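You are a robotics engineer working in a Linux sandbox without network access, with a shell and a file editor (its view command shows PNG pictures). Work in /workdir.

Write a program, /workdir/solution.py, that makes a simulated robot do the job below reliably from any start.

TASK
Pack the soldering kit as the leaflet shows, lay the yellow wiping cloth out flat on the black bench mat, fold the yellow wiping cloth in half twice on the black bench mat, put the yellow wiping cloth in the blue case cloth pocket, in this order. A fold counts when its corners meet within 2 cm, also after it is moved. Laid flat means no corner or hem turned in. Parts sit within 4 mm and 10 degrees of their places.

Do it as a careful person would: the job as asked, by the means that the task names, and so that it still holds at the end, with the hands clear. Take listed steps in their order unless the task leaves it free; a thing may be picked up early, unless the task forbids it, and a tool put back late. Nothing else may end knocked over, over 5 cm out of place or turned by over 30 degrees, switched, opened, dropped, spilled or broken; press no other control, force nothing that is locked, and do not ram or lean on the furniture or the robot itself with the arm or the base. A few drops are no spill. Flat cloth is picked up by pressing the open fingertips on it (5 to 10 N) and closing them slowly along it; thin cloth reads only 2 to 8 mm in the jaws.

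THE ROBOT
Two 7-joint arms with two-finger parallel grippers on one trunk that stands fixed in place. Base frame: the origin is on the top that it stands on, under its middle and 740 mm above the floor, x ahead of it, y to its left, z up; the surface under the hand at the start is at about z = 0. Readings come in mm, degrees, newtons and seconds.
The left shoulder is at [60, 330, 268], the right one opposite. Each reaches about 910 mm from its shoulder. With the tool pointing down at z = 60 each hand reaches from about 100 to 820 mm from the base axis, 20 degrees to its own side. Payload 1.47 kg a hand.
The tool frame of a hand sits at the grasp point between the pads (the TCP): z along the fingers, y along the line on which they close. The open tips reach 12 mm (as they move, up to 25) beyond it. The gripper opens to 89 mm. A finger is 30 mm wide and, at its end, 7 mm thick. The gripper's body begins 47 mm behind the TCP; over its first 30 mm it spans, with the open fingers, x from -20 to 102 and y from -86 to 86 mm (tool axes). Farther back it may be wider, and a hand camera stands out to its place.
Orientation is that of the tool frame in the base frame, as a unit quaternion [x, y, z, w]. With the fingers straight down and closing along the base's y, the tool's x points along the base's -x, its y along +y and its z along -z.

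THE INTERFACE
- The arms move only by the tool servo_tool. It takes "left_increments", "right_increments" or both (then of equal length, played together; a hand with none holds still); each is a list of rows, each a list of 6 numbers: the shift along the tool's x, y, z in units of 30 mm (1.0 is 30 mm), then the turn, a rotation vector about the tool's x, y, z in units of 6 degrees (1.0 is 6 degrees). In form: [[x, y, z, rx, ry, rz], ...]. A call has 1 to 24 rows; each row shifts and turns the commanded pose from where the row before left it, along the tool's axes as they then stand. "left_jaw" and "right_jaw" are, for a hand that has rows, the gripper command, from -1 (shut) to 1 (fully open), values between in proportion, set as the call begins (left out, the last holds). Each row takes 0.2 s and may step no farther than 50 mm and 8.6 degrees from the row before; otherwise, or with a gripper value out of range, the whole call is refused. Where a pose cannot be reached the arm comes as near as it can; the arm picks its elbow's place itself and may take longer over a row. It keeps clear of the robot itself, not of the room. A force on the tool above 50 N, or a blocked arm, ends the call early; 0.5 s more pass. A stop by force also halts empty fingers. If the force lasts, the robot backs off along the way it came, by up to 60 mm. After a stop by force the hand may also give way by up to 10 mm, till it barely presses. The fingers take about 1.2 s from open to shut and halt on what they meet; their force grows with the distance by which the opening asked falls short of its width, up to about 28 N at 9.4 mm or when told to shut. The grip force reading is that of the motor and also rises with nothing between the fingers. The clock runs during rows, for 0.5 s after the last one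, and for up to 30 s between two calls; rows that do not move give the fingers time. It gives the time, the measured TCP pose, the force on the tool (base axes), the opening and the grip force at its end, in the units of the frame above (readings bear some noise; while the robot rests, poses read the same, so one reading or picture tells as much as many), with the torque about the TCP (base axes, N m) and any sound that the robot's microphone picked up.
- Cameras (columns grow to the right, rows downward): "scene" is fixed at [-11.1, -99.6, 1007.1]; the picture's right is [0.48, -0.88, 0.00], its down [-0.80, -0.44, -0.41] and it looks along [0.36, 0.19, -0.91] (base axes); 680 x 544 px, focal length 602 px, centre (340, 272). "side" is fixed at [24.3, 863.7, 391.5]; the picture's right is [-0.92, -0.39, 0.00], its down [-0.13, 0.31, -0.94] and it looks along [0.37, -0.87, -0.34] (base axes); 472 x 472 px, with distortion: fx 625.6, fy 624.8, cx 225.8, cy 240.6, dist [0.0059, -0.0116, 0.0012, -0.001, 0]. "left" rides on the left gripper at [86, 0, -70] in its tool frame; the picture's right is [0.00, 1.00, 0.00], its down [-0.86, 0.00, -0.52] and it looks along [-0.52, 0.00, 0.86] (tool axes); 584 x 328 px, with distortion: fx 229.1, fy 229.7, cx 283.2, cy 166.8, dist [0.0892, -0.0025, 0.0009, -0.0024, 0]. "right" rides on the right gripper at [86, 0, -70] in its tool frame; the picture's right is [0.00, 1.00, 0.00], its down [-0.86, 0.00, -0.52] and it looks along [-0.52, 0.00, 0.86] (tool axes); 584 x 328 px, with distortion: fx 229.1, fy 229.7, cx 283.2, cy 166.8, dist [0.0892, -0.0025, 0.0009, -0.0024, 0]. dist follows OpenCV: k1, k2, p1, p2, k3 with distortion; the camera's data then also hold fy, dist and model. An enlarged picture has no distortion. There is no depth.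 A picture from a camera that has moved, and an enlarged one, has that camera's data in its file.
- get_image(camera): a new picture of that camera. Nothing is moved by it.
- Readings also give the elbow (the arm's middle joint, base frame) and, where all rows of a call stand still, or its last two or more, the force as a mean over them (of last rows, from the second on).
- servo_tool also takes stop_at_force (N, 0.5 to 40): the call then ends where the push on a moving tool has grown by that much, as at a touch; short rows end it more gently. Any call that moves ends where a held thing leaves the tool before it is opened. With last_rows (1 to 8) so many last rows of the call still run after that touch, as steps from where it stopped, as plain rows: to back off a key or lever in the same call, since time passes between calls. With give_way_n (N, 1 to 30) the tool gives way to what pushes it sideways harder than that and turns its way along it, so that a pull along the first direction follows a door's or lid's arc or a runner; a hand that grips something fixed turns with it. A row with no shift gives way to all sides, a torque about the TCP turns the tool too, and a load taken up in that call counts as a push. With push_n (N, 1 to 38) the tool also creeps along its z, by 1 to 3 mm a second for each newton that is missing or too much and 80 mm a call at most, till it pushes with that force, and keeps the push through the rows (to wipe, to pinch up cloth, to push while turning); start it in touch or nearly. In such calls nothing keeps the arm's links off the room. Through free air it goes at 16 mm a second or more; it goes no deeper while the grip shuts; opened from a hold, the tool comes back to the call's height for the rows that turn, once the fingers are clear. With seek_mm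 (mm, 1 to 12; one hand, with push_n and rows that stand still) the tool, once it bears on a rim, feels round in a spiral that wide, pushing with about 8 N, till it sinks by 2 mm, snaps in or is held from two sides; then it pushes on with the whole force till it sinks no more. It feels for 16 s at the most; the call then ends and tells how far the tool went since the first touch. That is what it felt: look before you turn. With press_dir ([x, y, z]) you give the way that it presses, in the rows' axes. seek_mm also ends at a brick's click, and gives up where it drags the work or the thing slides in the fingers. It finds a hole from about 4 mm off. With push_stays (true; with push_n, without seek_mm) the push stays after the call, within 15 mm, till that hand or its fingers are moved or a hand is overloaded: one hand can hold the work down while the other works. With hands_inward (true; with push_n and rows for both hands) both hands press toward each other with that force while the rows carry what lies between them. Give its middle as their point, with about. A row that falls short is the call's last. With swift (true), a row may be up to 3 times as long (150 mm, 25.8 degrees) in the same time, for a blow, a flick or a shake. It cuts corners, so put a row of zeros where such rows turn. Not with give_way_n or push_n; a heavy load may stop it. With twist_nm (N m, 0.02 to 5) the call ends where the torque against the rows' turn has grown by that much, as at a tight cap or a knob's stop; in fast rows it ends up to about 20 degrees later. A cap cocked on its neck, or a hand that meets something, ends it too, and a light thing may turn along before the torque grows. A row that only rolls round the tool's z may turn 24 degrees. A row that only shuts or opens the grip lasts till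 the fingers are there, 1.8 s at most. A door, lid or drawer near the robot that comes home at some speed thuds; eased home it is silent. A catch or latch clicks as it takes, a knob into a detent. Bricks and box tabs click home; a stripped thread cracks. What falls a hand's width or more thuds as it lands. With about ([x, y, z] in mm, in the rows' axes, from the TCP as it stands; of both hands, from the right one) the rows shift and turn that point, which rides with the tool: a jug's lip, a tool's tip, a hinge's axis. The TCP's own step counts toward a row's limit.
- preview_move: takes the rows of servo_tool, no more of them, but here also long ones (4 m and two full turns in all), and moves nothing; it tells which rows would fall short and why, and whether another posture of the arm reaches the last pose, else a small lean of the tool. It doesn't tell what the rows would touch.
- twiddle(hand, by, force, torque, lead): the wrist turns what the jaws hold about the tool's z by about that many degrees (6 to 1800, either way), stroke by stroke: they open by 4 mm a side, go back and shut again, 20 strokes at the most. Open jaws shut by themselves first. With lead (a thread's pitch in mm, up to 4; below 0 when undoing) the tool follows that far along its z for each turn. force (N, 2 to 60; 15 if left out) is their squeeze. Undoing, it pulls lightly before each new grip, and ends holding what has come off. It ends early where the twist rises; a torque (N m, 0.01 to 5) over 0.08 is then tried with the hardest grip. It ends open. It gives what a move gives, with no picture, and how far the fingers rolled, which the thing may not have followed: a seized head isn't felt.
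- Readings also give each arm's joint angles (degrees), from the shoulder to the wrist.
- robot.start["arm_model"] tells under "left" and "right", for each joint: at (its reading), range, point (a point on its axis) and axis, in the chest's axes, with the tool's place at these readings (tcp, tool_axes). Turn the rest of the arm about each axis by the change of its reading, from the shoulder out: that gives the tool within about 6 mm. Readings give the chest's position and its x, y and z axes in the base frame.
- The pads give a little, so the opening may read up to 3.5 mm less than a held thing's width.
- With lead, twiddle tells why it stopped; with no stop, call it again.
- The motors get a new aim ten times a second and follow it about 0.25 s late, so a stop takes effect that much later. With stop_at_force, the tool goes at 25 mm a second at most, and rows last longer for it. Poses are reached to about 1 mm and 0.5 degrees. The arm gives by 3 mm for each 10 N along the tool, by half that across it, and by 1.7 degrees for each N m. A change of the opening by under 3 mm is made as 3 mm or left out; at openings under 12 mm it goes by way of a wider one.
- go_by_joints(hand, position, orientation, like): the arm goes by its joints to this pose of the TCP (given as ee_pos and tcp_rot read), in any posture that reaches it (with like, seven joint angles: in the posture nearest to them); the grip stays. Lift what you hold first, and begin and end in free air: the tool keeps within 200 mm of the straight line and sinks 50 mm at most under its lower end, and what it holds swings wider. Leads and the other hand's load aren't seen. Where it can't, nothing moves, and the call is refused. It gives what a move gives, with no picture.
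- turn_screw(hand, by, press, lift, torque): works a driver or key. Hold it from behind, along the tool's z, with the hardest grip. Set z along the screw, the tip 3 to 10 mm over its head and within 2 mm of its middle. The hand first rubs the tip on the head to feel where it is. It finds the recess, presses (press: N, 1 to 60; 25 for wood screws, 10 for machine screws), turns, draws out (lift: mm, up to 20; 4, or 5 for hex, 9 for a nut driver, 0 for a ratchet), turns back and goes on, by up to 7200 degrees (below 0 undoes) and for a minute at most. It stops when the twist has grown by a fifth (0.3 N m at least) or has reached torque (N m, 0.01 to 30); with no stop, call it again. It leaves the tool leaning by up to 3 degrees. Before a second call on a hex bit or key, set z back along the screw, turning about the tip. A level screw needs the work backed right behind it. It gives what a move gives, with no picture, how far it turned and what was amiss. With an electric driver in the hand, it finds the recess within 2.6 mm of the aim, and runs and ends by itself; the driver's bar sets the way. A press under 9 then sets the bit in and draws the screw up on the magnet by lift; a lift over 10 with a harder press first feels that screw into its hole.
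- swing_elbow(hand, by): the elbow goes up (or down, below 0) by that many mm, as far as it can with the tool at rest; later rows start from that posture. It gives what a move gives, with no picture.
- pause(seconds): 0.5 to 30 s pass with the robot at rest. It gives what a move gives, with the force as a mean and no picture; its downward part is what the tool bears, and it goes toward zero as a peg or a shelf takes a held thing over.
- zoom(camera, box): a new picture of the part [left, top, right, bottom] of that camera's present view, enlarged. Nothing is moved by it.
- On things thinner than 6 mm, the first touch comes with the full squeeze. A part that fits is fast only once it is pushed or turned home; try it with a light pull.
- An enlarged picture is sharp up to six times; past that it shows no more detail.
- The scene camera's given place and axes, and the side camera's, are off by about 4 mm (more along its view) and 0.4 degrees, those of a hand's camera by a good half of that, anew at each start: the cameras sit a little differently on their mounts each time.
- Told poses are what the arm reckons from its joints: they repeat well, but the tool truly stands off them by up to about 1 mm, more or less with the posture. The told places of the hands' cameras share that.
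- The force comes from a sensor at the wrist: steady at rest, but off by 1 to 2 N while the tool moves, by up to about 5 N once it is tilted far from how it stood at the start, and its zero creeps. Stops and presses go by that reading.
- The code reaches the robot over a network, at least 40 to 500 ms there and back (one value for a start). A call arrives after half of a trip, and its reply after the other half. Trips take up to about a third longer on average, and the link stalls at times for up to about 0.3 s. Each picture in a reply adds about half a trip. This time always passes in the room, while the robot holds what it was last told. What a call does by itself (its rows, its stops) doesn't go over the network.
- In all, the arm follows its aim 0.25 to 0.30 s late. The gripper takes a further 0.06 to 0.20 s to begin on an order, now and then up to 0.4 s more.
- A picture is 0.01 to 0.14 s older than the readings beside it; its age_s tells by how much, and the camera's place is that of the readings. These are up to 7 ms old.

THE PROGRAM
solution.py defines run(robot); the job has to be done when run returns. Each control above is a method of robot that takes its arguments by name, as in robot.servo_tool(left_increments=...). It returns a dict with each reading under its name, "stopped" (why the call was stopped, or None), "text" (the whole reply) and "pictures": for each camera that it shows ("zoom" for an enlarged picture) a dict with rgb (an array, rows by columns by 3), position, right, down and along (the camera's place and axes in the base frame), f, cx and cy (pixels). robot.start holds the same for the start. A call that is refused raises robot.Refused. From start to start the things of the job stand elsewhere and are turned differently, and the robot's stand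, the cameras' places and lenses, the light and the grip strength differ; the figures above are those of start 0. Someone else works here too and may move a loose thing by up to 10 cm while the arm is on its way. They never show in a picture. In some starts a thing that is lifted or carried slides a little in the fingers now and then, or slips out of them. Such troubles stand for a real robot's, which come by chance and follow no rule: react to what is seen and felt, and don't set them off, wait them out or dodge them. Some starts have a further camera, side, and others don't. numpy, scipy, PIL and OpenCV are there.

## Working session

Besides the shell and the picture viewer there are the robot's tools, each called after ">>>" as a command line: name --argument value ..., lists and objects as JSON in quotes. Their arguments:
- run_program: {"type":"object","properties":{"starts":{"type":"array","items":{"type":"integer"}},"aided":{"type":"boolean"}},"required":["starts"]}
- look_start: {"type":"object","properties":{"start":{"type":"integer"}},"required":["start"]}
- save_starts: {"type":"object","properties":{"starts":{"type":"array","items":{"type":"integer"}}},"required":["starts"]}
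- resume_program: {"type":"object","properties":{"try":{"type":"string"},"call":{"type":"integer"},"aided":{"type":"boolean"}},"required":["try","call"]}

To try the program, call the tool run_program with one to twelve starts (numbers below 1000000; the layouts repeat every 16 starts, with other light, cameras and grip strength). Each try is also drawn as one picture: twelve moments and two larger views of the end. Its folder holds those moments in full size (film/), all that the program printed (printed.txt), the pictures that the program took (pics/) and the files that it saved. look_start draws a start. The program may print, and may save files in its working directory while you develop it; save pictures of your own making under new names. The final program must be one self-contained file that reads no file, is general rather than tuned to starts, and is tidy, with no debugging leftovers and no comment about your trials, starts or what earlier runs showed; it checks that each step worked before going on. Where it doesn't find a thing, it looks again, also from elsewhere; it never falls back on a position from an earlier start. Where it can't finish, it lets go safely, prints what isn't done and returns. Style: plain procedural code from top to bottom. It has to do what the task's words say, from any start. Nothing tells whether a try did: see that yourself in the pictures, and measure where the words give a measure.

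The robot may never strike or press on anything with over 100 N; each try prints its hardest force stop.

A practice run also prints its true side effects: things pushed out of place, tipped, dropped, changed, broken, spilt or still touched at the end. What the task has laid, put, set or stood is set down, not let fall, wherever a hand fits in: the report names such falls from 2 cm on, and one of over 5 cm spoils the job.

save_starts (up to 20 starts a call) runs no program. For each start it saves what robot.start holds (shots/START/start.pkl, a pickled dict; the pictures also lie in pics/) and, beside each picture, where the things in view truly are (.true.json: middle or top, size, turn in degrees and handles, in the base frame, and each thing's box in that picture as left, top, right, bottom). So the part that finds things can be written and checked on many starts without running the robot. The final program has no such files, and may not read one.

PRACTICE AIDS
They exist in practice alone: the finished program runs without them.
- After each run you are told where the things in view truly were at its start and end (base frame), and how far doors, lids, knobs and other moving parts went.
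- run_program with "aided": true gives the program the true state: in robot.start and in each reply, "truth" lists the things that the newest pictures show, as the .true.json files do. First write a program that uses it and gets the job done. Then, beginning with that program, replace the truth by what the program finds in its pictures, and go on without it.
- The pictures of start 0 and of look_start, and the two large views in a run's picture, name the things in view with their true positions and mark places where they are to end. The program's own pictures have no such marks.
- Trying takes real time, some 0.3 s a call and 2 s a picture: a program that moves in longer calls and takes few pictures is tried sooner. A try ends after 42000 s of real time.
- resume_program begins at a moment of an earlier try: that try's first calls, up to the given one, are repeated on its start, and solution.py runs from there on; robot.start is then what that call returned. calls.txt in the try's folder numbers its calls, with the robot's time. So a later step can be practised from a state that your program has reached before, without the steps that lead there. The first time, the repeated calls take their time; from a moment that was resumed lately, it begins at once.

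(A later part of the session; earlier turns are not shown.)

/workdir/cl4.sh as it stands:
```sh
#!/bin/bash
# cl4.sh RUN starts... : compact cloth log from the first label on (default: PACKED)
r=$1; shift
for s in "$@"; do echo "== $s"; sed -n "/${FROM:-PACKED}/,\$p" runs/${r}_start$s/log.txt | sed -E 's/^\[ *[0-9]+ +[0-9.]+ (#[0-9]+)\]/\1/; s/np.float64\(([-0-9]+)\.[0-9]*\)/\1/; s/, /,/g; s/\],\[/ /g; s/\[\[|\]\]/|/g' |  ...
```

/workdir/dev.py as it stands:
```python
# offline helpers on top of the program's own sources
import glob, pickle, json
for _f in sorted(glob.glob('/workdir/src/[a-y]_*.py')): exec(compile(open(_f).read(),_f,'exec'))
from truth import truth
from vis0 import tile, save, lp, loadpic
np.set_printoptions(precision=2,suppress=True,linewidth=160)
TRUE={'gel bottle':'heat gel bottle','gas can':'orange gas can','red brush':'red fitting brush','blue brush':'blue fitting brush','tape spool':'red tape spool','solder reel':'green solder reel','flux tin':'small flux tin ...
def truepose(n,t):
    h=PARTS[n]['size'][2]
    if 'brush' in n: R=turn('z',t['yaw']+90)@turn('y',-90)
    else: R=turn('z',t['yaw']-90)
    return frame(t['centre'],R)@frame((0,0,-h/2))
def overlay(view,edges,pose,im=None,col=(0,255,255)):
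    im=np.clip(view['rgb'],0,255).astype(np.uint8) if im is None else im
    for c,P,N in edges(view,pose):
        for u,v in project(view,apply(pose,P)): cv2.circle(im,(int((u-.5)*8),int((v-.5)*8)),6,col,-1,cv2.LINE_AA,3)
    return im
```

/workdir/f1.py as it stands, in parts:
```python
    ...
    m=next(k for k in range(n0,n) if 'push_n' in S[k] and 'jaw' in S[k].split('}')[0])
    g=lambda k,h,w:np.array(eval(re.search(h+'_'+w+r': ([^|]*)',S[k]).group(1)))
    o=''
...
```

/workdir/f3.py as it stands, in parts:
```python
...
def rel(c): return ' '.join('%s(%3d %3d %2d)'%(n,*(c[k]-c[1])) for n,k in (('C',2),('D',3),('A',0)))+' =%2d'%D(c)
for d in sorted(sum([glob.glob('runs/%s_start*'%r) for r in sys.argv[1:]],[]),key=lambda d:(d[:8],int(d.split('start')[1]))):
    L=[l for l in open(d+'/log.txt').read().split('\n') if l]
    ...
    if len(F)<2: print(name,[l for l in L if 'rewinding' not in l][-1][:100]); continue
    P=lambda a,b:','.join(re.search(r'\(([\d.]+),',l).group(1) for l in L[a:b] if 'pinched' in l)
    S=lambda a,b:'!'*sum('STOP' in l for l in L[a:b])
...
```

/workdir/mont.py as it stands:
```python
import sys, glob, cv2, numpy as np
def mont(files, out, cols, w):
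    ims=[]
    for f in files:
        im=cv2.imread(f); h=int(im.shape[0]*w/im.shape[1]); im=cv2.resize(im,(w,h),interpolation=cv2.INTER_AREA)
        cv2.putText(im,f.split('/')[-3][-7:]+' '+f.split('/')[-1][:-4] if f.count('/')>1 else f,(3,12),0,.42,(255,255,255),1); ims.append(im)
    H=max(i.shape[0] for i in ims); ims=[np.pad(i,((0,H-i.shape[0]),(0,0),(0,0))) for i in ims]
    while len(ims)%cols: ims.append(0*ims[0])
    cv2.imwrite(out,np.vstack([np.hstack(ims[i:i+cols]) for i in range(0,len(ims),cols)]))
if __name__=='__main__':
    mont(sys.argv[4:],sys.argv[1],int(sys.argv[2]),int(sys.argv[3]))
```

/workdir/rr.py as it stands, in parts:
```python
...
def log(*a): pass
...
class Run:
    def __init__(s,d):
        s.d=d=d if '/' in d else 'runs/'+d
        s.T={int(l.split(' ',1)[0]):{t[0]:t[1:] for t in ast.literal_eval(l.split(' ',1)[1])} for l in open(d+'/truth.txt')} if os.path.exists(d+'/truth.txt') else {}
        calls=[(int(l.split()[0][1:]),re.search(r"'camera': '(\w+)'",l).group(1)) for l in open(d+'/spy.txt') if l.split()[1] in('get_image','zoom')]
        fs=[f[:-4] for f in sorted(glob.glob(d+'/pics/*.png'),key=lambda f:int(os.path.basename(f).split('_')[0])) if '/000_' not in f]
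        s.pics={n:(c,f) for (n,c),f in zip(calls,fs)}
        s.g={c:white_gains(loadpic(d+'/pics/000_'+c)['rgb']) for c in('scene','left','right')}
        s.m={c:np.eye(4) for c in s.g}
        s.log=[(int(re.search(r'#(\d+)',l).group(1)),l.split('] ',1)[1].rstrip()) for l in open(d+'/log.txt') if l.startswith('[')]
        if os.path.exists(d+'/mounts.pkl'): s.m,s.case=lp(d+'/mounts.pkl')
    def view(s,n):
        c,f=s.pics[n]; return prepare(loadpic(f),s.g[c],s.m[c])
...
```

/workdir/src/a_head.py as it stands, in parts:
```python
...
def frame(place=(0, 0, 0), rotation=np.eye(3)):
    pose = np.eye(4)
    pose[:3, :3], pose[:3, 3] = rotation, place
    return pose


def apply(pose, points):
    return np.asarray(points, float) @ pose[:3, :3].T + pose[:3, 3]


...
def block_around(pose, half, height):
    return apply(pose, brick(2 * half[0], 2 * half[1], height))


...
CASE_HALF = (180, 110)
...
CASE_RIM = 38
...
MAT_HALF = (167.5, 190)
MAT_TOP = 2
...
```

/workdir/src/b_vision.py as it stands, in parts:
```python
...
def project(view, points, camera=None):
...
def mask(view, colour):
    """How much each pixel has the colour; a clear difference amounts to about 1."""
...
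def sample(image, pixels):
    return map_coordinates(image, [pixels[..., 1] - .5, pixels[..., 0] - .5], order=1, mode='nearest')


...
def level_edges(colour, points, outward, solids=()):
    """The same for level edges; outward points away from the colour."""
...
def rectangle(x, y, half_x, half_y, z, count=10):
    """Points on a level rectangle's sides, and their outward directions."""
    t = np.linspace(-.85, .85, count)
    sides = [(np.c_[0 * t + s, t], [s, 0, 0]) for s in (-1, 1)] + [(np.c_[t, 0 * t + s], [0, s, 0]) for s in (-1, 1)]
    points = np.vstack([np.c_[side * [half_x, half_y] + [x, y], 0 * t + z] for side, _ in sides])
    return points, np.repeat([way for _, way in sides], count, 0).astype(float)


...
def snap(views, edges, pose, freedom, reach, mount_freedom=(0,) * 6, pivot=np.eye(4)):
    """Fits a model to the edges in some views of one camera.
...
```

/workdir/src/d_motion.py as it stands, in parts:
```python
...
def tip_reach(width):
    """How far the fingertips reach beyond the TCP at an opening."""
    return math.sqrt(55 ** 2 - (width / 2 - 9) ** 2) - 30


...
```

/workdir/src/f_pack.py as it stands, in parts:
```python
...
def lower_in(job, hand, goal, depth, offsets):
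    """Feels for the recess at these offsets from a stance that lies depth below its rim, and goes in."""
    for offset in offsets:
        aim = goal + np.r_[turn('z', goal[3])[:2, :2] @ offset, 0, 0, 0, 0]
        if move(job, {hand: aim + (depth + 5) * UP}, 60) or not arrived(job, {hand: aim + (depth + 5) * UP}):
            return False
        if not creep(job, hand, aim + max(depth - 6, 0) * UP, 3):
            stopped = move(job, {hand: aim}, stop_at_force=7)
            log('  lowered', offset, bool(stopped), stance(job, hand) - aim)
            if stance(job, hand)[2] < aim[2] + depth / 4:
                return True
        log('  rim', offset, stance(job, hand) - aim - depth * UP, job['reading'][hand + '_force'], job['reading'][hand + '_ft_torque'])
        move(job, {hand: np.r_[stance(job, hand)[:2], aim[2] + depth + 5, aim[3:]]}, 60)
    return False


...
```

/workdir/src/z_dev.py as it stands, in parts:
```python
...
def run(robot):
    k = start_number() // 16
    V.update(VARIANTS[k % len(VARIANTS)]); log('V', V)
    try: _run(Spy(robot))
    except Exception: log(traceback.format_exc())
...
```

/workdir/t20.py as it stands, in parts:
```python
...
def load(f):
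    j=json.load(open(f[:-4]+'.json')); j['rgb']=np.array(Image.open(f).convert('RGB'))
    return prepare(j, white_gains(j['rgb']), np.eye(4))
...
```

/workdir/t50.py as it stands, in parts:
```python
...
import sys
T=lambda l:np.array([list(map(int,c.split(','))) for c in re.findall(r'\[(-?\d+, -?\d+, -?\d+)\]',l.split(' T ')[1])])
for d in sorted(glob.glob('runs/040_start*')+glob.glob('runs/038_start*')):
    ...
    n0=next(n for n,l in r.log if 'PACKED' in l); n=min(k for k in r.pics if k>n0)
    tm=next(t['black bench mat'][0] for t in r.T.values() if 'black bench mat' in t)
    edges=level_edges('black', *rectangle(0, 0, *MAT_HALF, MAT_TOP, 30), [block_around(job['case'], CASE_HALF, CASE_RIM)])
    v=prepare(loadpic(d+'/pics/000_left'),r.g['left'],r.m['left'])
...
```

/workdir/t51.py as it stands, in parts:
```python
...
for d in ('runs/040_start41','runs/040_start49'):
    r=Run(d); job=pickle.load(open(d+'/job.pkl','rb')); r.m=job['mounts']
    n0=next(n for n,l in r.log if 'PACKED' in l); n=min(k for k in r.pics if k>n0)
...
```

View /workdir/v/mat.png

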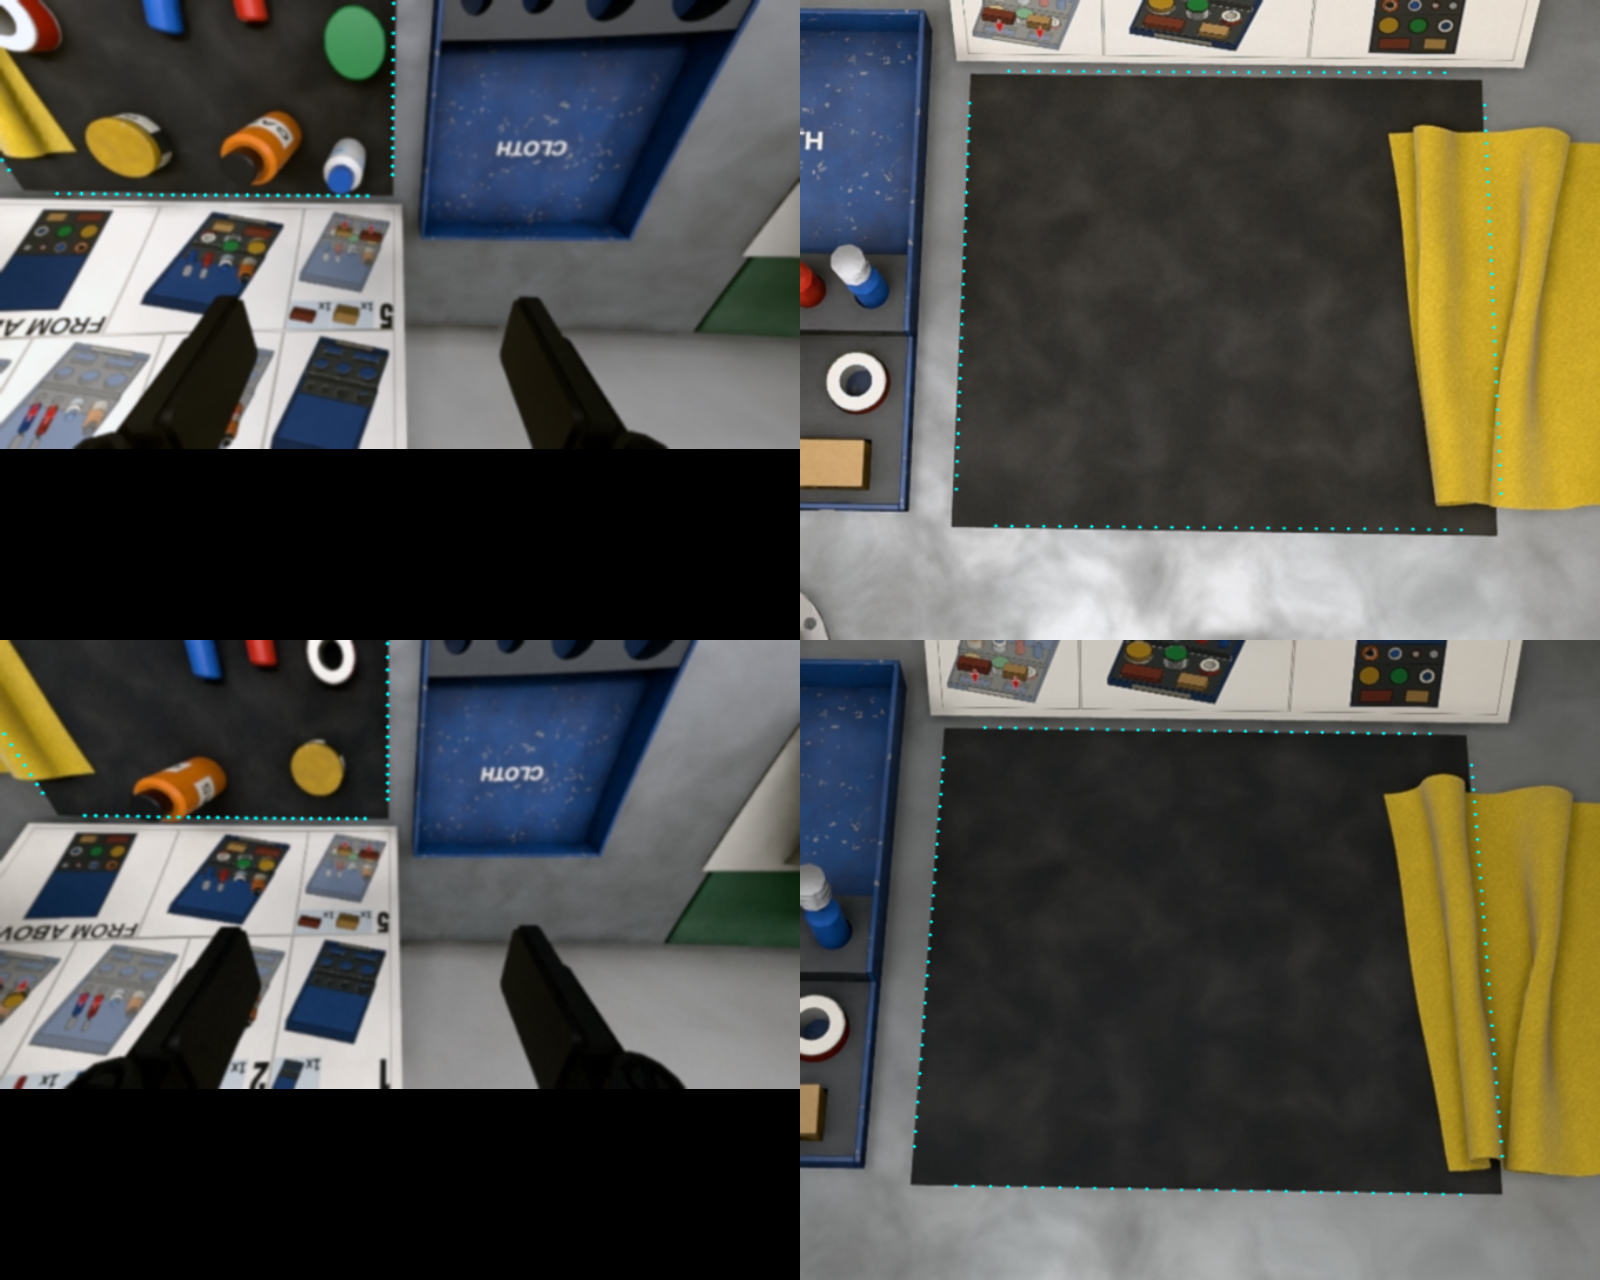

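```bash
cd /workdir; sed -i "s/level_edges('black'/level_edges('mat'/" t50.py; python3 t50.py
```

```text
038_100  old [-0.52  0.6 ] new [-0.22  0.39] -0.0 s 0.80 0.77 | [[33, 1], [-3, 4], [0, 0]] | [[33, -1], [-3, 2], [0, 0]]
038_102  old [-0.16  0.28] new [-0.4  -0.52] 0.1 s 0.54 0.77 | [[2, 3], [-3, 2], [2, -1]] | [[0, 1], [-3, 0], [0, -1]]
038_107  old [-0.17 -0.68] new [ 0.28 -1.07] 0.1 s 0.79 0.77 | [[0, 1], [-3, 2], [0, -1]] | [[0, 1], [-1, 2], [2, -3]]
038_115  old [1.86 1.47] new [1.51 0.48] 0.3 s 0.78 0.79 | [[5, 3], [2, 4], [2, 2]] | [[3, 1], [2, 2], [2, 0]]
038_119  old [-2.08 -0.24] new [-0.82 -0.39] -0.1 s 0.72 0.78 | [[-2, 2], [-5, 1], [-3, 0]] | [[0, 0], [-5, -1], [-1, -2]]
038_121  old [-2.21  0.65] new [5.55 0.92] -0.2 s 0.44 0.77 | [[-2, 3], [-7, 2], [-2, -1]] | [[6, 3], [3, 2], [6, -1]]
038_66   old [-0.96  0.89] new [-0.11  0.72] -0.0 s 0.98 0.77 | [[-2, 3], [-5, 2], [0, -1]] | [[0, 1], [-3, 2], [0, -1]]
038_69   old [ 0.81 -0.31] new [ 1.14 -0.63] 0.1 s 0.75 0.77 | [[2, 2], [0, 2], [2, 0]] | [[2, 0], [0, 0], [2, 0]]
038_77   old [-0.83 -0.8 ] new [-0.45 -1.59] 0.1 s 0.81 0.76 | [[0, 1], [-2, 0], [-1, -1]] | [[0, -1], [-2, 0], [-1, -1]]
038_81   old [ 0.33 -0.73] new [ 0.83 -1.71] 0.3 s 0.84 0.78 | [[2, 0], [-1, 2], [0, -1]] | [[4, -2], [1, 0], [2, -3]]
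038_95   old [-0.3  -0.89] new [-0.82 -1.78] 0.1 s 0.79 0.77 | [[0, 1], [-3, 2], [0, -1]] | [[0, -1], [-3, 0], [0, -3]]
040_139  old [-2.47  0.52] new [-1.26  1.32] -0.4 s 0.77 0.77 | [[-4, 5], [-7, 4], [-4, -1]] | [[-4, 5], [-5, 2], [-2, -1]]
040_149  old [-2.18 -0.44] new [0.04 0.02] -0.0 s 0.64 0.77 | [[-2, 2], [-4, 2], [-2, -2]] | [[0, 2], [-2, 2], [0, 0]]
040_175  old [1.29 0.48] new [1.18 0.68] 0.1 s 0.51 0.77 | [[2, 3], [-1, 4], [2, -1]] | [[2, 1], [-1, 2], [2, -1]]
040_183  old [1.23 1.07] new [1.21 1.28] 0.2 s 0.90 0.78 | [[2, 4], [-1, 3], [1, 2]] | [[2, 2], [-1, 3], [3, 0]]
040_22   old [ 0.87 -0.96] new [ 2.71 -1.33] 0.0 s 0.66 0.77 | [[116, -423], [-59, -396], [-84, -483]] | [[120, -423], [-59, -396], [-82, -485]]
040_41   old [-3.54  1.32] new [-1.61  2.03] -0.5 s 0.94 0.77 | [[-4, 5], [-9, 4], [-4, -1]] | [[-4, 5], [-9, 2], [-2, -1]]
040_49   old [9.82 0.84] new [0.5  0.79] 0.1 s 0.75 0.78 | [[0, 4], [-3, 4], [0, 1]] | [[2, 2], [-1, 2], [0, 1]]
040_68   old [ 0.11 -0.96] new [ 1.16 -0.89] 0.1 s 0.87 0.77 | [[0, 1], [-3, 0], [0, -1]] | [[2, 1], [-1, 0], [2, -1]]
040_8    old [0.5  0.47] new [1.31 0.15] 0.1 s 0.67 0.80 | [[1, 3], [0, 3], [1, 0]] | [[3, 1], [0, 1], [1, 0]]
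040_90   old [1.04 0.08] new [ 1.99 -0.58] 0.0 s 0.56 0.77 | [[2, 3], [-3, 2], [2, -3]] | [[2, 1], [-1, 2], [2, -1]]
040_99   old [0.71 0.46] new [0.93 2.3 ] -0.3 s 1.00 0.80 | [[1, 3], [-4, 2], [0, 0]] | [[-1, 5], [-2, 4], [0, 2]]
```

```bash
cd /workdir; cat > t52.py <<'E'
from rr import *
import sys
T=lambda l:np.array([list(map(int,c.split(','))) for c in re.findall(r'\[(-?\d+, -?\d+, -?\d+)\]',l.split(' T ')[1])])
for d in sorted(sum([glob.glob('runs/%s_start*'%r) for r in sys.argv[1:]],[])):
    if not os.path.exists(d+'/job.pkl'): continue
    r=Run(d); job=pickle.load(open(d+'/job.pkl','rb')); r.m=job['mounts']
    F=[k for k,(n,l) in enumerate(r.log) if 'FOLDED' in l]
    if not F: continue
    n0=next(n for n,l in r.log if 'PACKED' in l); n=min(k for k in r.pics if k>n0)
    tm=next(t['black bench mat'][0] for t in r.T.values() if 'black bench mat' in t)
    edges=level_edges('mat', *rectangle(0, 0, *MAT_HALF, MAT_TOP, 30), [block_around(job['case'], CASE_HALF, CASE_RIM)])
    _,mount,s2=snap([r.view(n)],edges,frame((322.5,tm[1],0)),(0,)*6,12,(4,4,6,.4,.4,.4))
    S={int(l.split()[0][1:]):l for l in open(d+'/spy.txt')}
    g=lambda k,h,w:np.array(eval(re.search(h+'_'+w+r': ([^|]*)',S[k]).group(1)))
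    k,l=r.log[F[0]-1]; c=T(l)
    v=r.view(k); v['pose']=v['pose']@mount
    p=next(j for j in range(k,k+40) if 'push_n' in S[j])
    pose=frame(g(p,'right','ee_pos'),Rotation.from_quat(g(p,'right','tcp_rot')).as_matrix()); o=float(g(p,'right','opening'))
    tip=apply(pose,(0,0,tip_reach(o))); inw=pose[:3,1]*np.sign(pose[1,1])*np.sign(tm[1]-tip[1]); inw[2]=0
    t=np.arange(-50,30,.25); hs=[]
    for lat in (-12,0,12):
        P=tip*[1,1,0]+[lat,0,4]+t[:,None]*inw
        hs.append(t[(sample(mask(v,'yellow'),project(v,P))>.5).argmax()])
    hem=np.mean(hs)
    left=tip[1]>tm[1]
    a,b=(0,3) if left else (2,1)
    m=(c[a,1]-c[b,1])*(1 if left else -1)
    rd=[re.search(r'\(([\d.]+),',l).group(1) for n,l in r.log[F[0]:F[1] if len(F)>1 else None] if 'pinched' in l]
    c2=T(r.log[F[1]-1][1]) if len(F)>1 else c
    print('%-8s W%.0f inner %.1f outer %.1f m %2d  F %4.1f tq %s'%(d[5:].replace('_start','_'),o,o/2-hem,hem+o/2,m,g(p,'right','force')[2],g(p,'right','ft_torque')[0]),rd,'top-lower',c2[a]-c2[b], 'z',c2[a][2])
E
python3 t52.py 037 038 040
```

```text
037_10   W50 inner 48.5 outer 1.9 m  9  F  9.5 tq -0.15 ['3.2'] top-lower [  3 -14   6] z 8
037_12   W51 inner 47.7 outer 3.5 m  6  F 10.7 tq -0.18 ['10.0'] top-lower [  85 -202   21] z 29
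037_16   W51 inner 48.3 outer 2.8 m  6  F 11.3 tq -0.26 ['3.2'] top-lower [  1 -17   5] z 6
037_21   W51 inner 47.9 outer 3.3 m  8  F 10.0 tq -0.21 ['3.1'] top-lower [  1 -14   1] z 7
037_33   W68 inner 65.2 outer 3.2 m  9  F  5.2 tq -0.19 ['5.2'] top-lower [ 16 -16  -8] z 20
037_43   W72 inner 69.2 outer 2.3 m -1  F  5.2 tq -0.22 ['5.5'] top-lower [ 21  -6 -12] z 8
037_46   W70 inner 64.6 outer 5.0 m  7  F 11.8 tq -0.26 ['3.2'] top-lower [ 19 -89 -19] z 16
038_100  W56 inner 52.2 outer 3.4 m 10  F 14.3 tq -0.4 ['3.1'] top-lower [  0 -13   3] z 9
038_102  W54 inner 52.4 outer 2.1 m 11  F  7.2 tq -0.22 ['4.0'] top-lower [  7 -16   2] z 10
038_107  W56 inner 50.5 outer 5.1 m  8  F 10.1 tq -0.13 ['3.1'] top-lower [  0 -15   3] z 9
038_115  W47 inner 45.5 outer 1.6 m  8  F 10.5 tq -0.19 ['4.4'] top-lower [ 1 -7  3] z 11
038_119  W49 inner 45.0 outer 4.0 m 19  F 24.6 tq -0.49 ['3.1'] top-lower [13  9  0] z 6
038_121  W47 inner 45.2 outer 2.0 m 20  F  8.3 tq -0.2 ['8.8', '3.1'] top-lower [  3 -10   5] z 10
038_66   W50 inner 48.1 outer 2.3 m  8  F 11.3 tq -0.31 ['4.0'] top-lower [ -3 -14   7] z 11
038_69   W52 inner 48.2 outer 3.9 m  6  F 13.6 tq -0.4 ['4.1'] top-lower [  3 -14   1] z 14
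038_77   W50 inner 47.2 outer 3.1 m  6  F 10.2 tq -0.3 ['3.5'] top-lower [ 21 -18  -3] z 11
038_81   W51 inner 47.4 outer 3.4 m  8  F  8.8 tq -0.26 ['8.4', '3.3', '3.5'] top-lower [19 -3  4] z 9
038_95   W52 inner 46.6 outer 5.1 m  8  F 17.2 tq -0.33 ['4.9'] top-lower [ 4 -7  6] z 12
040_149  W55 inner 51.1 outer 4.1 m -3  F  7.4 tq -0.03 ['9.2', '4.0'] top-lower [-7 50 30] z 42
040_175  W54 inner 48.3 outer 5.8 m  5  F  6.6 tq 0.11 ['3.3'] top-lower [ 5 54  9] z 32
040_183  W55 inner 48.7 outer 6.5 m 17  F  6.1 tq -0.04 ['3.2'] top-lower [ -8 -13   4] z 20
040_49   W54 inner 48.1 outer 6.2 m 15  F  7.1 tq -0.02 ['4.4'] top-lower [19  6 27] z 36
040_68   W54 inner 51.0 outer 3.4 m  7  F  7.2 tq 0.02 ['8.3', '9.5', '5.3'] top-lower [ 1 -3  4] z 15
040_8    W54 inner 48.8 outer 5.2 m  9  F  5.7 tq -0.08 ['4.8'] top-lower [ 1 42 19] z 37
040_90   W54 inner 48.9 outer 5.5 m  8  F  5.6 tq 0.13 ['3.2'] top-lower [-5  0  0] z 16
040_99   W54 inner 49.5 outer 4.5 m 10  F  4.7 tq 0.05 ['3.6'] top-lower [-7  3 -7] z 16
```

```bash
cd /workdir; cat > t53.py <<'E'
from rr import *
import sys,subprocess
fs=[[],[],[]]
for s in sys.argv[2:]:
    r=Run('%s_start%s'%(sys.argv[1],s))
    F=[k for k,(n,l) in enumerate(r.log) if 'FOLDED' in l]
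    for j,w in enumerate(('held','open','cloth')):
        n,l=[(n,l) for n,l in r.log[F[0]:F[1]] if l.strip().startswith(w)][-1]
        fs[j].append(r.pics[n][1]+'.png'); print(s,w,l.split(' T ')[-1] if ' T ' in l else '')
subprocess.run(['python3','mont.py','v/m.png',str(len(fs[0])),'480']+sum(fs,[]))
E
python3 t53.py 040 8 175 90 99
```

```text
8 held [[103, -93, 25], [107, -165, 3], [108, -172, 4], [105, -96, 35]] 0.27
8 open [[115, -118, 23], [107, -165, 3], [110, -173, 4], [109, -168, 22]] 0.27
8 cloth [[111, -128, 37], [107, -165, 3], [110, -173, 4], [110, -170, 18]] 0.27
175 held [[104, -91, 9], [106, -164, 3], [105, -170, 4], [98, -94, 12]] 0.27
175 open [[105, -108, 24], [106, -164, 3], [107, -170, 4], [98, -170, 25]] 0.27
175 cloth [[105, -117, 32], [106, -164, 3], [107, -170, 4], [100, -171, 23]] 0.27
90 held [[102, -90, 9], [104, -166, 3], [105, -171, 4], [97, -90, 18]] 0.27
90 open [[102, -108, 20], [104, -166, 3], [106, -171, 4], [100, -168, 21]] 0.27
90 cloth [[99, -170, 16], [104, -166, 3], [107, -171, 4], [104, -170, 16]] 0.27
99 held [[91, -93, 23], [104, -167, 3], [105, -176, 4], [95, -93, 20]] 0.26
99 open [[93, -172, 16], [104, -167, 3], [106, -176, 4], [100, -175, 23]] 0.26
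99 cloth [[93, -172, 16], [104, -167, 3], [106, -176, 4], [100, -175, 23]] 0.26
```

View /workdir/v/m.png

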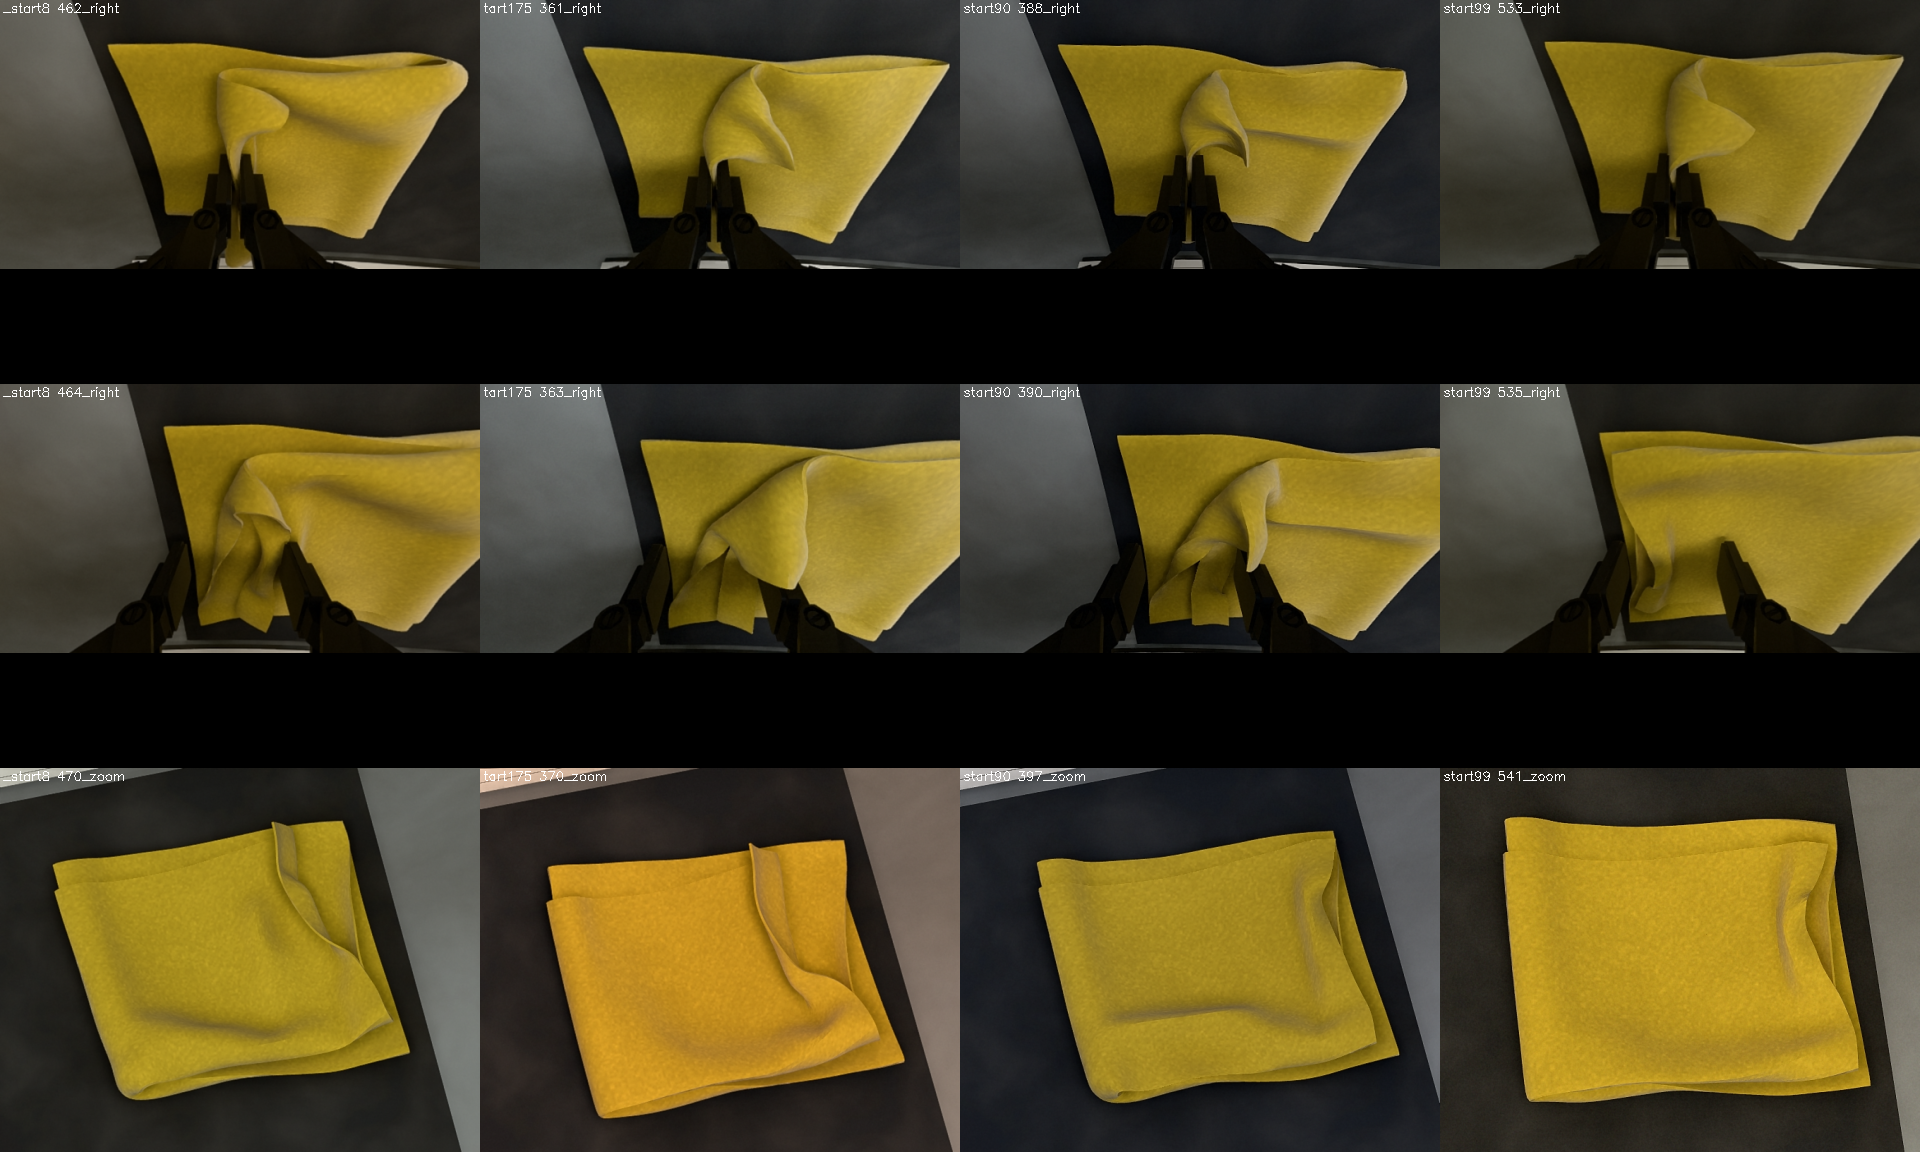

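```bash
cd /workdir; FROM=FOLDED W=150 ./cl4.sh 038 81 121 | grep -v -e behind -e wiped -e open | head -30; sed -n '/blue brush\|red brush/,$p' runs/040_start125/log.txt | sed -E 's/^\[ *[0-9]+ +[0-9.]+ (#[0-9]+)\]/\1/' | cut -c1-190 | head -40
```

```text
== 81
#430 FOLDED [344.1 134.  338.1 136.1]
#437   pinched 0 [(8.4,23.5)]
#440   unjam 10.8 19.7 T |-35,166,5 -15,-162,36 -8,-169,25 -32,157,3| 0.47
#443   unjam 9.7 27.9 T |-35,166,5 -16,-158,37 -13,-172,23 -32,157,3| 0.48
#450 cloth |-34,164 -21,-177 98,-175 103,156| 0.495 T |-35,166,5 -28,-169,8 -21,-176,8 -32,157,3| 0.49
#457   pinched 0 [(3.3,28.2)]
#465 cloth |-34,164 -23,-161 92,-161 101,158| 0.473 T |-35,166,5 -23,-161,5 -7,-164,7 -32,157,3| 0.48
#472   pinched 0 [(3.5,27.5)]
#480 cloth |-34,164 -21,-161 90,-159 101,158| 0.470 T |-35,166,5 -22,-161,5 -3,-164,9 -32,157,3| 0.47
#480 FOLDED [326.3 112.  318.2 136.1]
#480 NOT DONE the cloth is not folded
== 121
#388 FOLDED [352.4 134.  338.  122.6]
#397   pinched 1 [(8.8,25.5)]
#400   unjam 8.8 27.1 T |-21,157,10 -28,-169,32 -24,-184,16 -38,145,15| 0.5
#403   unjam 1.6 27.9 T |-21,157,10 -26,-173,21 -26,-185,12 -38,145,15| 0.5
#410 cloth |-39,147 -31,-184 98,-184 96,151| 0.494 T |-21,157,10 -29,-176,12 -28,-185,10 -38,145,15| 0.5
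#419   pinched 1 [(3.1,23.2)]
#422   held [ 29.5 104.6] T |-21,158,6 -15,123,49 6,94,49 -39,145,15| 0.25
#431 cloth |-33,167 -40,-4 99,1 96,153| 0.257 T |-21,158,4 -31,166,5 -28,156,10 -42,146,10| 0.27
#431 FOLDED [172.2 140.1 152.  130.8]
#438   pinched 0 [(8.8,25.9)]
#441   turned T |76,166,3 52,141,3 124,126,43 118,148,20| 0.1
#451 cloth |53,399 28,235 146,246 169,408| 0.245 T |86,224,42 83,226,43 168,266,5 147,244,16| 0.26
#451 DONE
#88 red brush right 2.8 [285.1  70.   32.8   0.7 -23.    0. ] [315.5 272.4  67.6 -89.9  67.    0. ] [138, 138, 114]
#96   before grip False 0.88 [ 1. -0.  0.]
#98   gripped 0.77 [ 0.   1.5 -2.3] 22.4
#99   OFF stopped in row 6 (right hand): the held thing left the tool; the commanded pose is now the measured one [283.3  71.  138.1   0.9 -22.8  -0.1] [283.2  70.6 137.6   0.9 -22.8  -0.1]
#99 LOST red brush 11.6 [283.3  71.  138.1   0.9 -22.8  -0.1]
#103   case 0.93 [-0.  -0.   0.3]
#106 red brush right 6.8 [286.7  67.6  32.8   0.5 -23.    0. ] [315.5 272.4  67.6 -89.9  67.    0. ] [138, 138, 114]
#114   before grip False 0.9 [0.9 0.1 0. ]
#116   gripped 0.77 [ 0.   2.  -1.5] 22.4
#117   OFF stopped in row 5 (right hand): the held thing left the tool; the commanded pose is now the measured one [286.5  67.9 111.    0.  -23.1   0.1] [285.8  68.6 137.6  -0.  -23.   -0.1]
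#117 LOST red brush 11.6 [286.5  67.9 111.    0.  -23.1   0.1]
#121   case 0.95 [-0.  -0.1  0.3]
#124 red brush right 10.7 [283.2  69.2  32.8   0.1 -23.    0. ] [315.5 272.4  67.6 -89.9  67.    0. ] [138, 138, 114]
#132   before grip False 0.0 [0. 0. 0.]
#133   not picked None 35.6
#135 red brush right 13.7 [282.9  70.4  32.8  -0.1 -23.    0. ] [315.5 272.4  67.6 -89.9  67.    0. ] [138, 138, 114]
#137   not picked None 35.6
#139 red brush right 0.8 [316.6 157.5  32.8 -38.4 -23.    0. ] [315.5 272.4  67.6 -89.9  67.    0. ] [138, 138, 114]
#145   before grip False 0.74 [ 0.8 -0.9  0. ]
#147   gripped 0.76 [ 0.   1.1 -0.7] 22.0
#149   OFF stopped in row 17 (right hand): the held thing left the tool; the commanded pose is now the measured one [315.9 239.2 138.4 -74.4  40.5   0.6] [315.5 272.4 137.6 -89.9  67.    0. 
#149 LOST red brush 11.6 [315.9 239.2 138.4 -74.4  40.5   0.6]
#153   case 0.82 [-0.1 -0.3  0.7]
#161    cannot right [[302, 298, 125, -73, -14, 0], [302, 298, 65, -73, -14, 0]] right hand would fall short: row 2, 3, 4 (row 2: the arm is stretched; short by 107.0 mm and 5.0 degrees; no 
#161 NO WAY red brush 8
#162    cannot right [[306, 283, 122, -73, 0, 0], [306, 283, 62, -73, 0, 0]] right hand would fall short: row 2, 3 (row 2: the arm is stretched; short by 43.0 mm and 2.0 degrees; another pos
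#163    cannot right [[306, 283, 122, -73, 0, 0], [306, 283, 62, -73, 0, 0]] right hand would fall short: row 3, 4 (row 3: the arm is stretched; short by 46.0 mm and 2.0 degrees; another pos
#164    cannot right [[306, 283, 122, -73, 0, 0], [306, 283, 62, -73, 0, 0]] right hand would fall short: row 3, 4 (row 3: the arm is stretched; short by 53.0 mm and 3.0 degrees; another pos
#164 NO WAY red brush 3
#166 olive box right 1.0 [166.4 146.6  40.6 -15.2  -0.    0. ] [263.1 120.2  40.6 -15.   -0.    0. ] [55, 55, 55]
#174   before grip False 1.0 [-0.3  0.3  0. ]
#176   gripped 0.74 [-2.   0.8  0. ] 31.6
#182    cannot right [[302, 297, 125, -74, -14, 0], [302, 297, 65, -74, -14, 0]] right hand would fall short: row 3, 4, 5 (row 3: the arm is stretched; short by 9.0 mm and 3.0 degrees; no cl
#183    cannot right [[301, 300, 126, -74, -22, 0], [301, 300, 66, -74, -22, 0]] right hand would fall short: row 3, 4, 5 (row 3: the arm is stretched; short by 28.0 mm and 9.0 degrees; no c
#183 NO WAY red brush 16
#185 red brush right 2.9 [306.6 282.2  63.  -74.1  -0.    0. ] [360.6 107.5  29.  -60.    0.    0. ] [123, 123, 43]
#192   before grip False 0.9 [ 0.1 -0.2  0. ]
#194   gripped 0.69 [ 0.   1.1 -0.1] 21.6
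#197   OFF None [361.8 110.2  48.7 -59.7  -0.5   0.7] [360.6 107.5  43.  -60.    0.    0. ]
#197 LOST red brush 22.0 [361.8 110.2  48.7 -59.7  -0.5   0.7]
```

```bash
cd /workdir; grep -E "^#(19[5-9]|20[0-2]) " runs/040_start125/spy.txt | sed -E 's/left_[a-z_ ]*: [^|]*\|//g' | cut -c1-420; sed -n '/^def levelled/,/^def /p;/^def resting(/,/^def /p' src/c_find.py; ls runs/040_start125/film; tail -1 runs/040_start125/truth.txt | cut -c1-900
```

```text
#195 servo_tool real 5.7 sim 390.1 {'right_increments': 5} time: 390.1 |         right_ee_pos: [307.4, 280.6, 123.3] | right_tcp_rot: [0.601, 0.799, -0.001, -0.001] | right_force: [0.5, 0.1, 0.2] | right_ft_torque: [-0.01, 0.09, 0.02] | right_opening: 21.6 | right_grasp_force: 26.4 | right_joint angles: [55.8, 45.0, 18.8, 71.0, -14.3, 66.3, -30.9] | right_elbow: [181.9, -120.0, 439.9] | right joints allow a turn abou
#196 servo_tool real 7.8 sim 392.6 {'right_increments': 9} time: 392.6 |         right_ee_pos: [360.3, 107.2, 123.6] | right_tcp_rot: [0.502, 0.865, 0.001, 0.002] | right_force: [0.3, 0.1, 0.3] | right_ft_torque: [-0.03, 0.06, 0.01] | right_opening: 21.6 | right_grasp_force: 26.7 | right_joint angles: [34.7, 19.6, 22.7, 111.4, -10.0, 50.7, -57.3] | right_elbow: [167.0, -230.9, 528.0] | right joints allow a turn about
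#197 servo_tool real 4.4 sim 394.3 {'right_increments': 5} time: 394.3 |         right_ee_pos: [361.8, 110.2, 48.7] | right_tcp_rot: [0.498, 0.867, 0.003, 0.007] | right_force: [-2.0, -0.4, 10.4] | right_ft_torque: [-0.37, -0.13, -0.07] | right_opening: 22.0 | right_grasp_force: 26.9 | right_joint angles: [38.4, 27.6, 18.4, 113.5, -14.2, 40.5, -54.7] | right_elbow: [191.0, -204.9, 505.0] | right joints allow a turn a
#198 preview_move real 0.9 sim 394.3 {'right_increments': 3} every row is in reach
#199 servo_tool real 5.6 sim 396.3 {'right_increments': 5} time: 396.3 |         right_ee_pos: [361.8, 107.8, 117.8] | right_tcp_rot: [0.497, 0.868, 0.003, 0.0] | right_force: [0.2, 0.2, 0.1] | right_ft_torque: [-0.03, 0.04, 0.01] | right_opening: 22.0 | right_grasp_force: 26.5 | right_joint angles: [35.6, 20.1, 21.5, 111.7, -9.5, 49.6, -58.3] | right_elbow: [167.9, -229.2, 526.0] | right joints allow a turn about th
#200 servo_tool real 10.3 sim 400.1 {'right_increments': 4, 'stop_at_force': 4} time: 400.1 |         right_ee_pos: [362.4, 107.5, 48.6] | right_tcp_rot: [0.497, 0.868, 0.003, 0.0] | right_force: [0.3, 0.4, 0.9] | right_ft_torque: [-0.05, 0.05, 0.02] | right_opening: 22.0 | right_grasp_force: 27.0 | right_joint angles: [36.9, 27.5, 19.4, 113.9, -13.7, 40.5, -55.6] | right_elbow: [192.8, -207.9, 505.1] | right joints 
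#201 servo_tool real 3.1 sim 401.4 {'right_increments': 1, 'right_jaw': -0.1910112359550562} time: 401.4 |          right_ee_pos: [362.4, 107.5, 48.5] | right_tcp_rot: [0.497, 0.868, 0.003, 0.0] | right_force: [0.2, 0.1, 0.7] | right_mean force: [0.4, 0.18, 0.58] | right_ft_torque: [-0.01, 0.05, 0.02] | right_opening: 35.6 | right_grasp_force: 0.0 | right_joint angles: [37.0, 27.5, 19.4, 113.9, -13.7, 40.5, -55.6] | 
#202 servo_tool real 3.7 sim 403.3 {'right_increments': 6} time: 403.3 |         right_ee_pos: [362.5, 107.9, 188.2] | right_tcp_rot: [0.497, 0.868, 0.0, -0.001] | right_force: [0.5, 0.1, 0.3] | right_ft_torque: [-0.01, 0.09, 0.02] | right_opening: 35.6 | right_grasp_force: 0.0 | right_joint angles: [33.9, 15.0, 23.6, 106.2, -6.7, 60.2, -60.3] | right_elbow: [150.0, -243.8, 539.2] | right joints allow a turn about th
def resting(name, rotation):
    """The pose of a part that rests in this rotation with its middle over the origin."""
    points = hull_of(name) @ rotation.T
    return frame((*-points.mean(0)[:2], -points[:, 2].min()), rotation)


def find_part(view, name, places, tipped=False):
def levelled(name, pose):
    """A lying part's pose, spun about its own axis till its x points up."""
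    if not is_lying(pose):
        return pose
    across = unit(np.cross(pose[:3, 2], [0, 0, 1]))
    return frame(pose[:3, 3], np.column_stack([np.cross(across, pose[:3, 2]), across, pose[:3, 2]]))


def refit(view, name, pose, reach, uneven=False):
00_0s.png
01_17s.png
02_45s.png
03_61s.png
04_83s.png
05_111s.png
06_151s.png
07_183s.png
08_242s.png
09_285s.png
10_362s.png
11_409s.png
204 [('orange gas can', [315.0, 405.0, 57.0], -23.0, 0, None), ('heat gel bottle', [315.0, 343.0, 42.0], 23.0, 0, None), ('red fitting brush', [355.0, 120.0, 27.0], 31.0, 107, None), ('blue fitting brush', [286.0, -2.0, 13.0], -90.0, 90, None), ('small flux tin', [402.0, 57.0, 18.0], -2.0, 0, None), ('green solder reel', [356.0, -70.0, 23.0], 85.0, 0, None), ('red tape spool', [153.0, 45.0, 14.0], 54.0, 6, None), ('brown abrasive block', [247.0, -91.0, 15.0], -33.0, 0, None), ('small olive box', [263.0, 119.0, 16.0], -15.0, 0, None), ('yellow wiping cloth', [339.0, -221.0, 10.0], None, None, [[208.0, -139.0, 3.0], [196.0, -319.0, 1.0], [468.0, -352.0, 1.0], [479.0, -119.0, 3.0]]), ('black bench mat', [322.0, 0.0, 2.0], 90.0, None, None), ('blue case cloth pocket', [431.0, 330.0, 4.0], 90.0, None, None), ('manifold leaflet', [509.0, -670.0, 133.0], -90.0, 0, None), ('blue pipe tail', [311
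```

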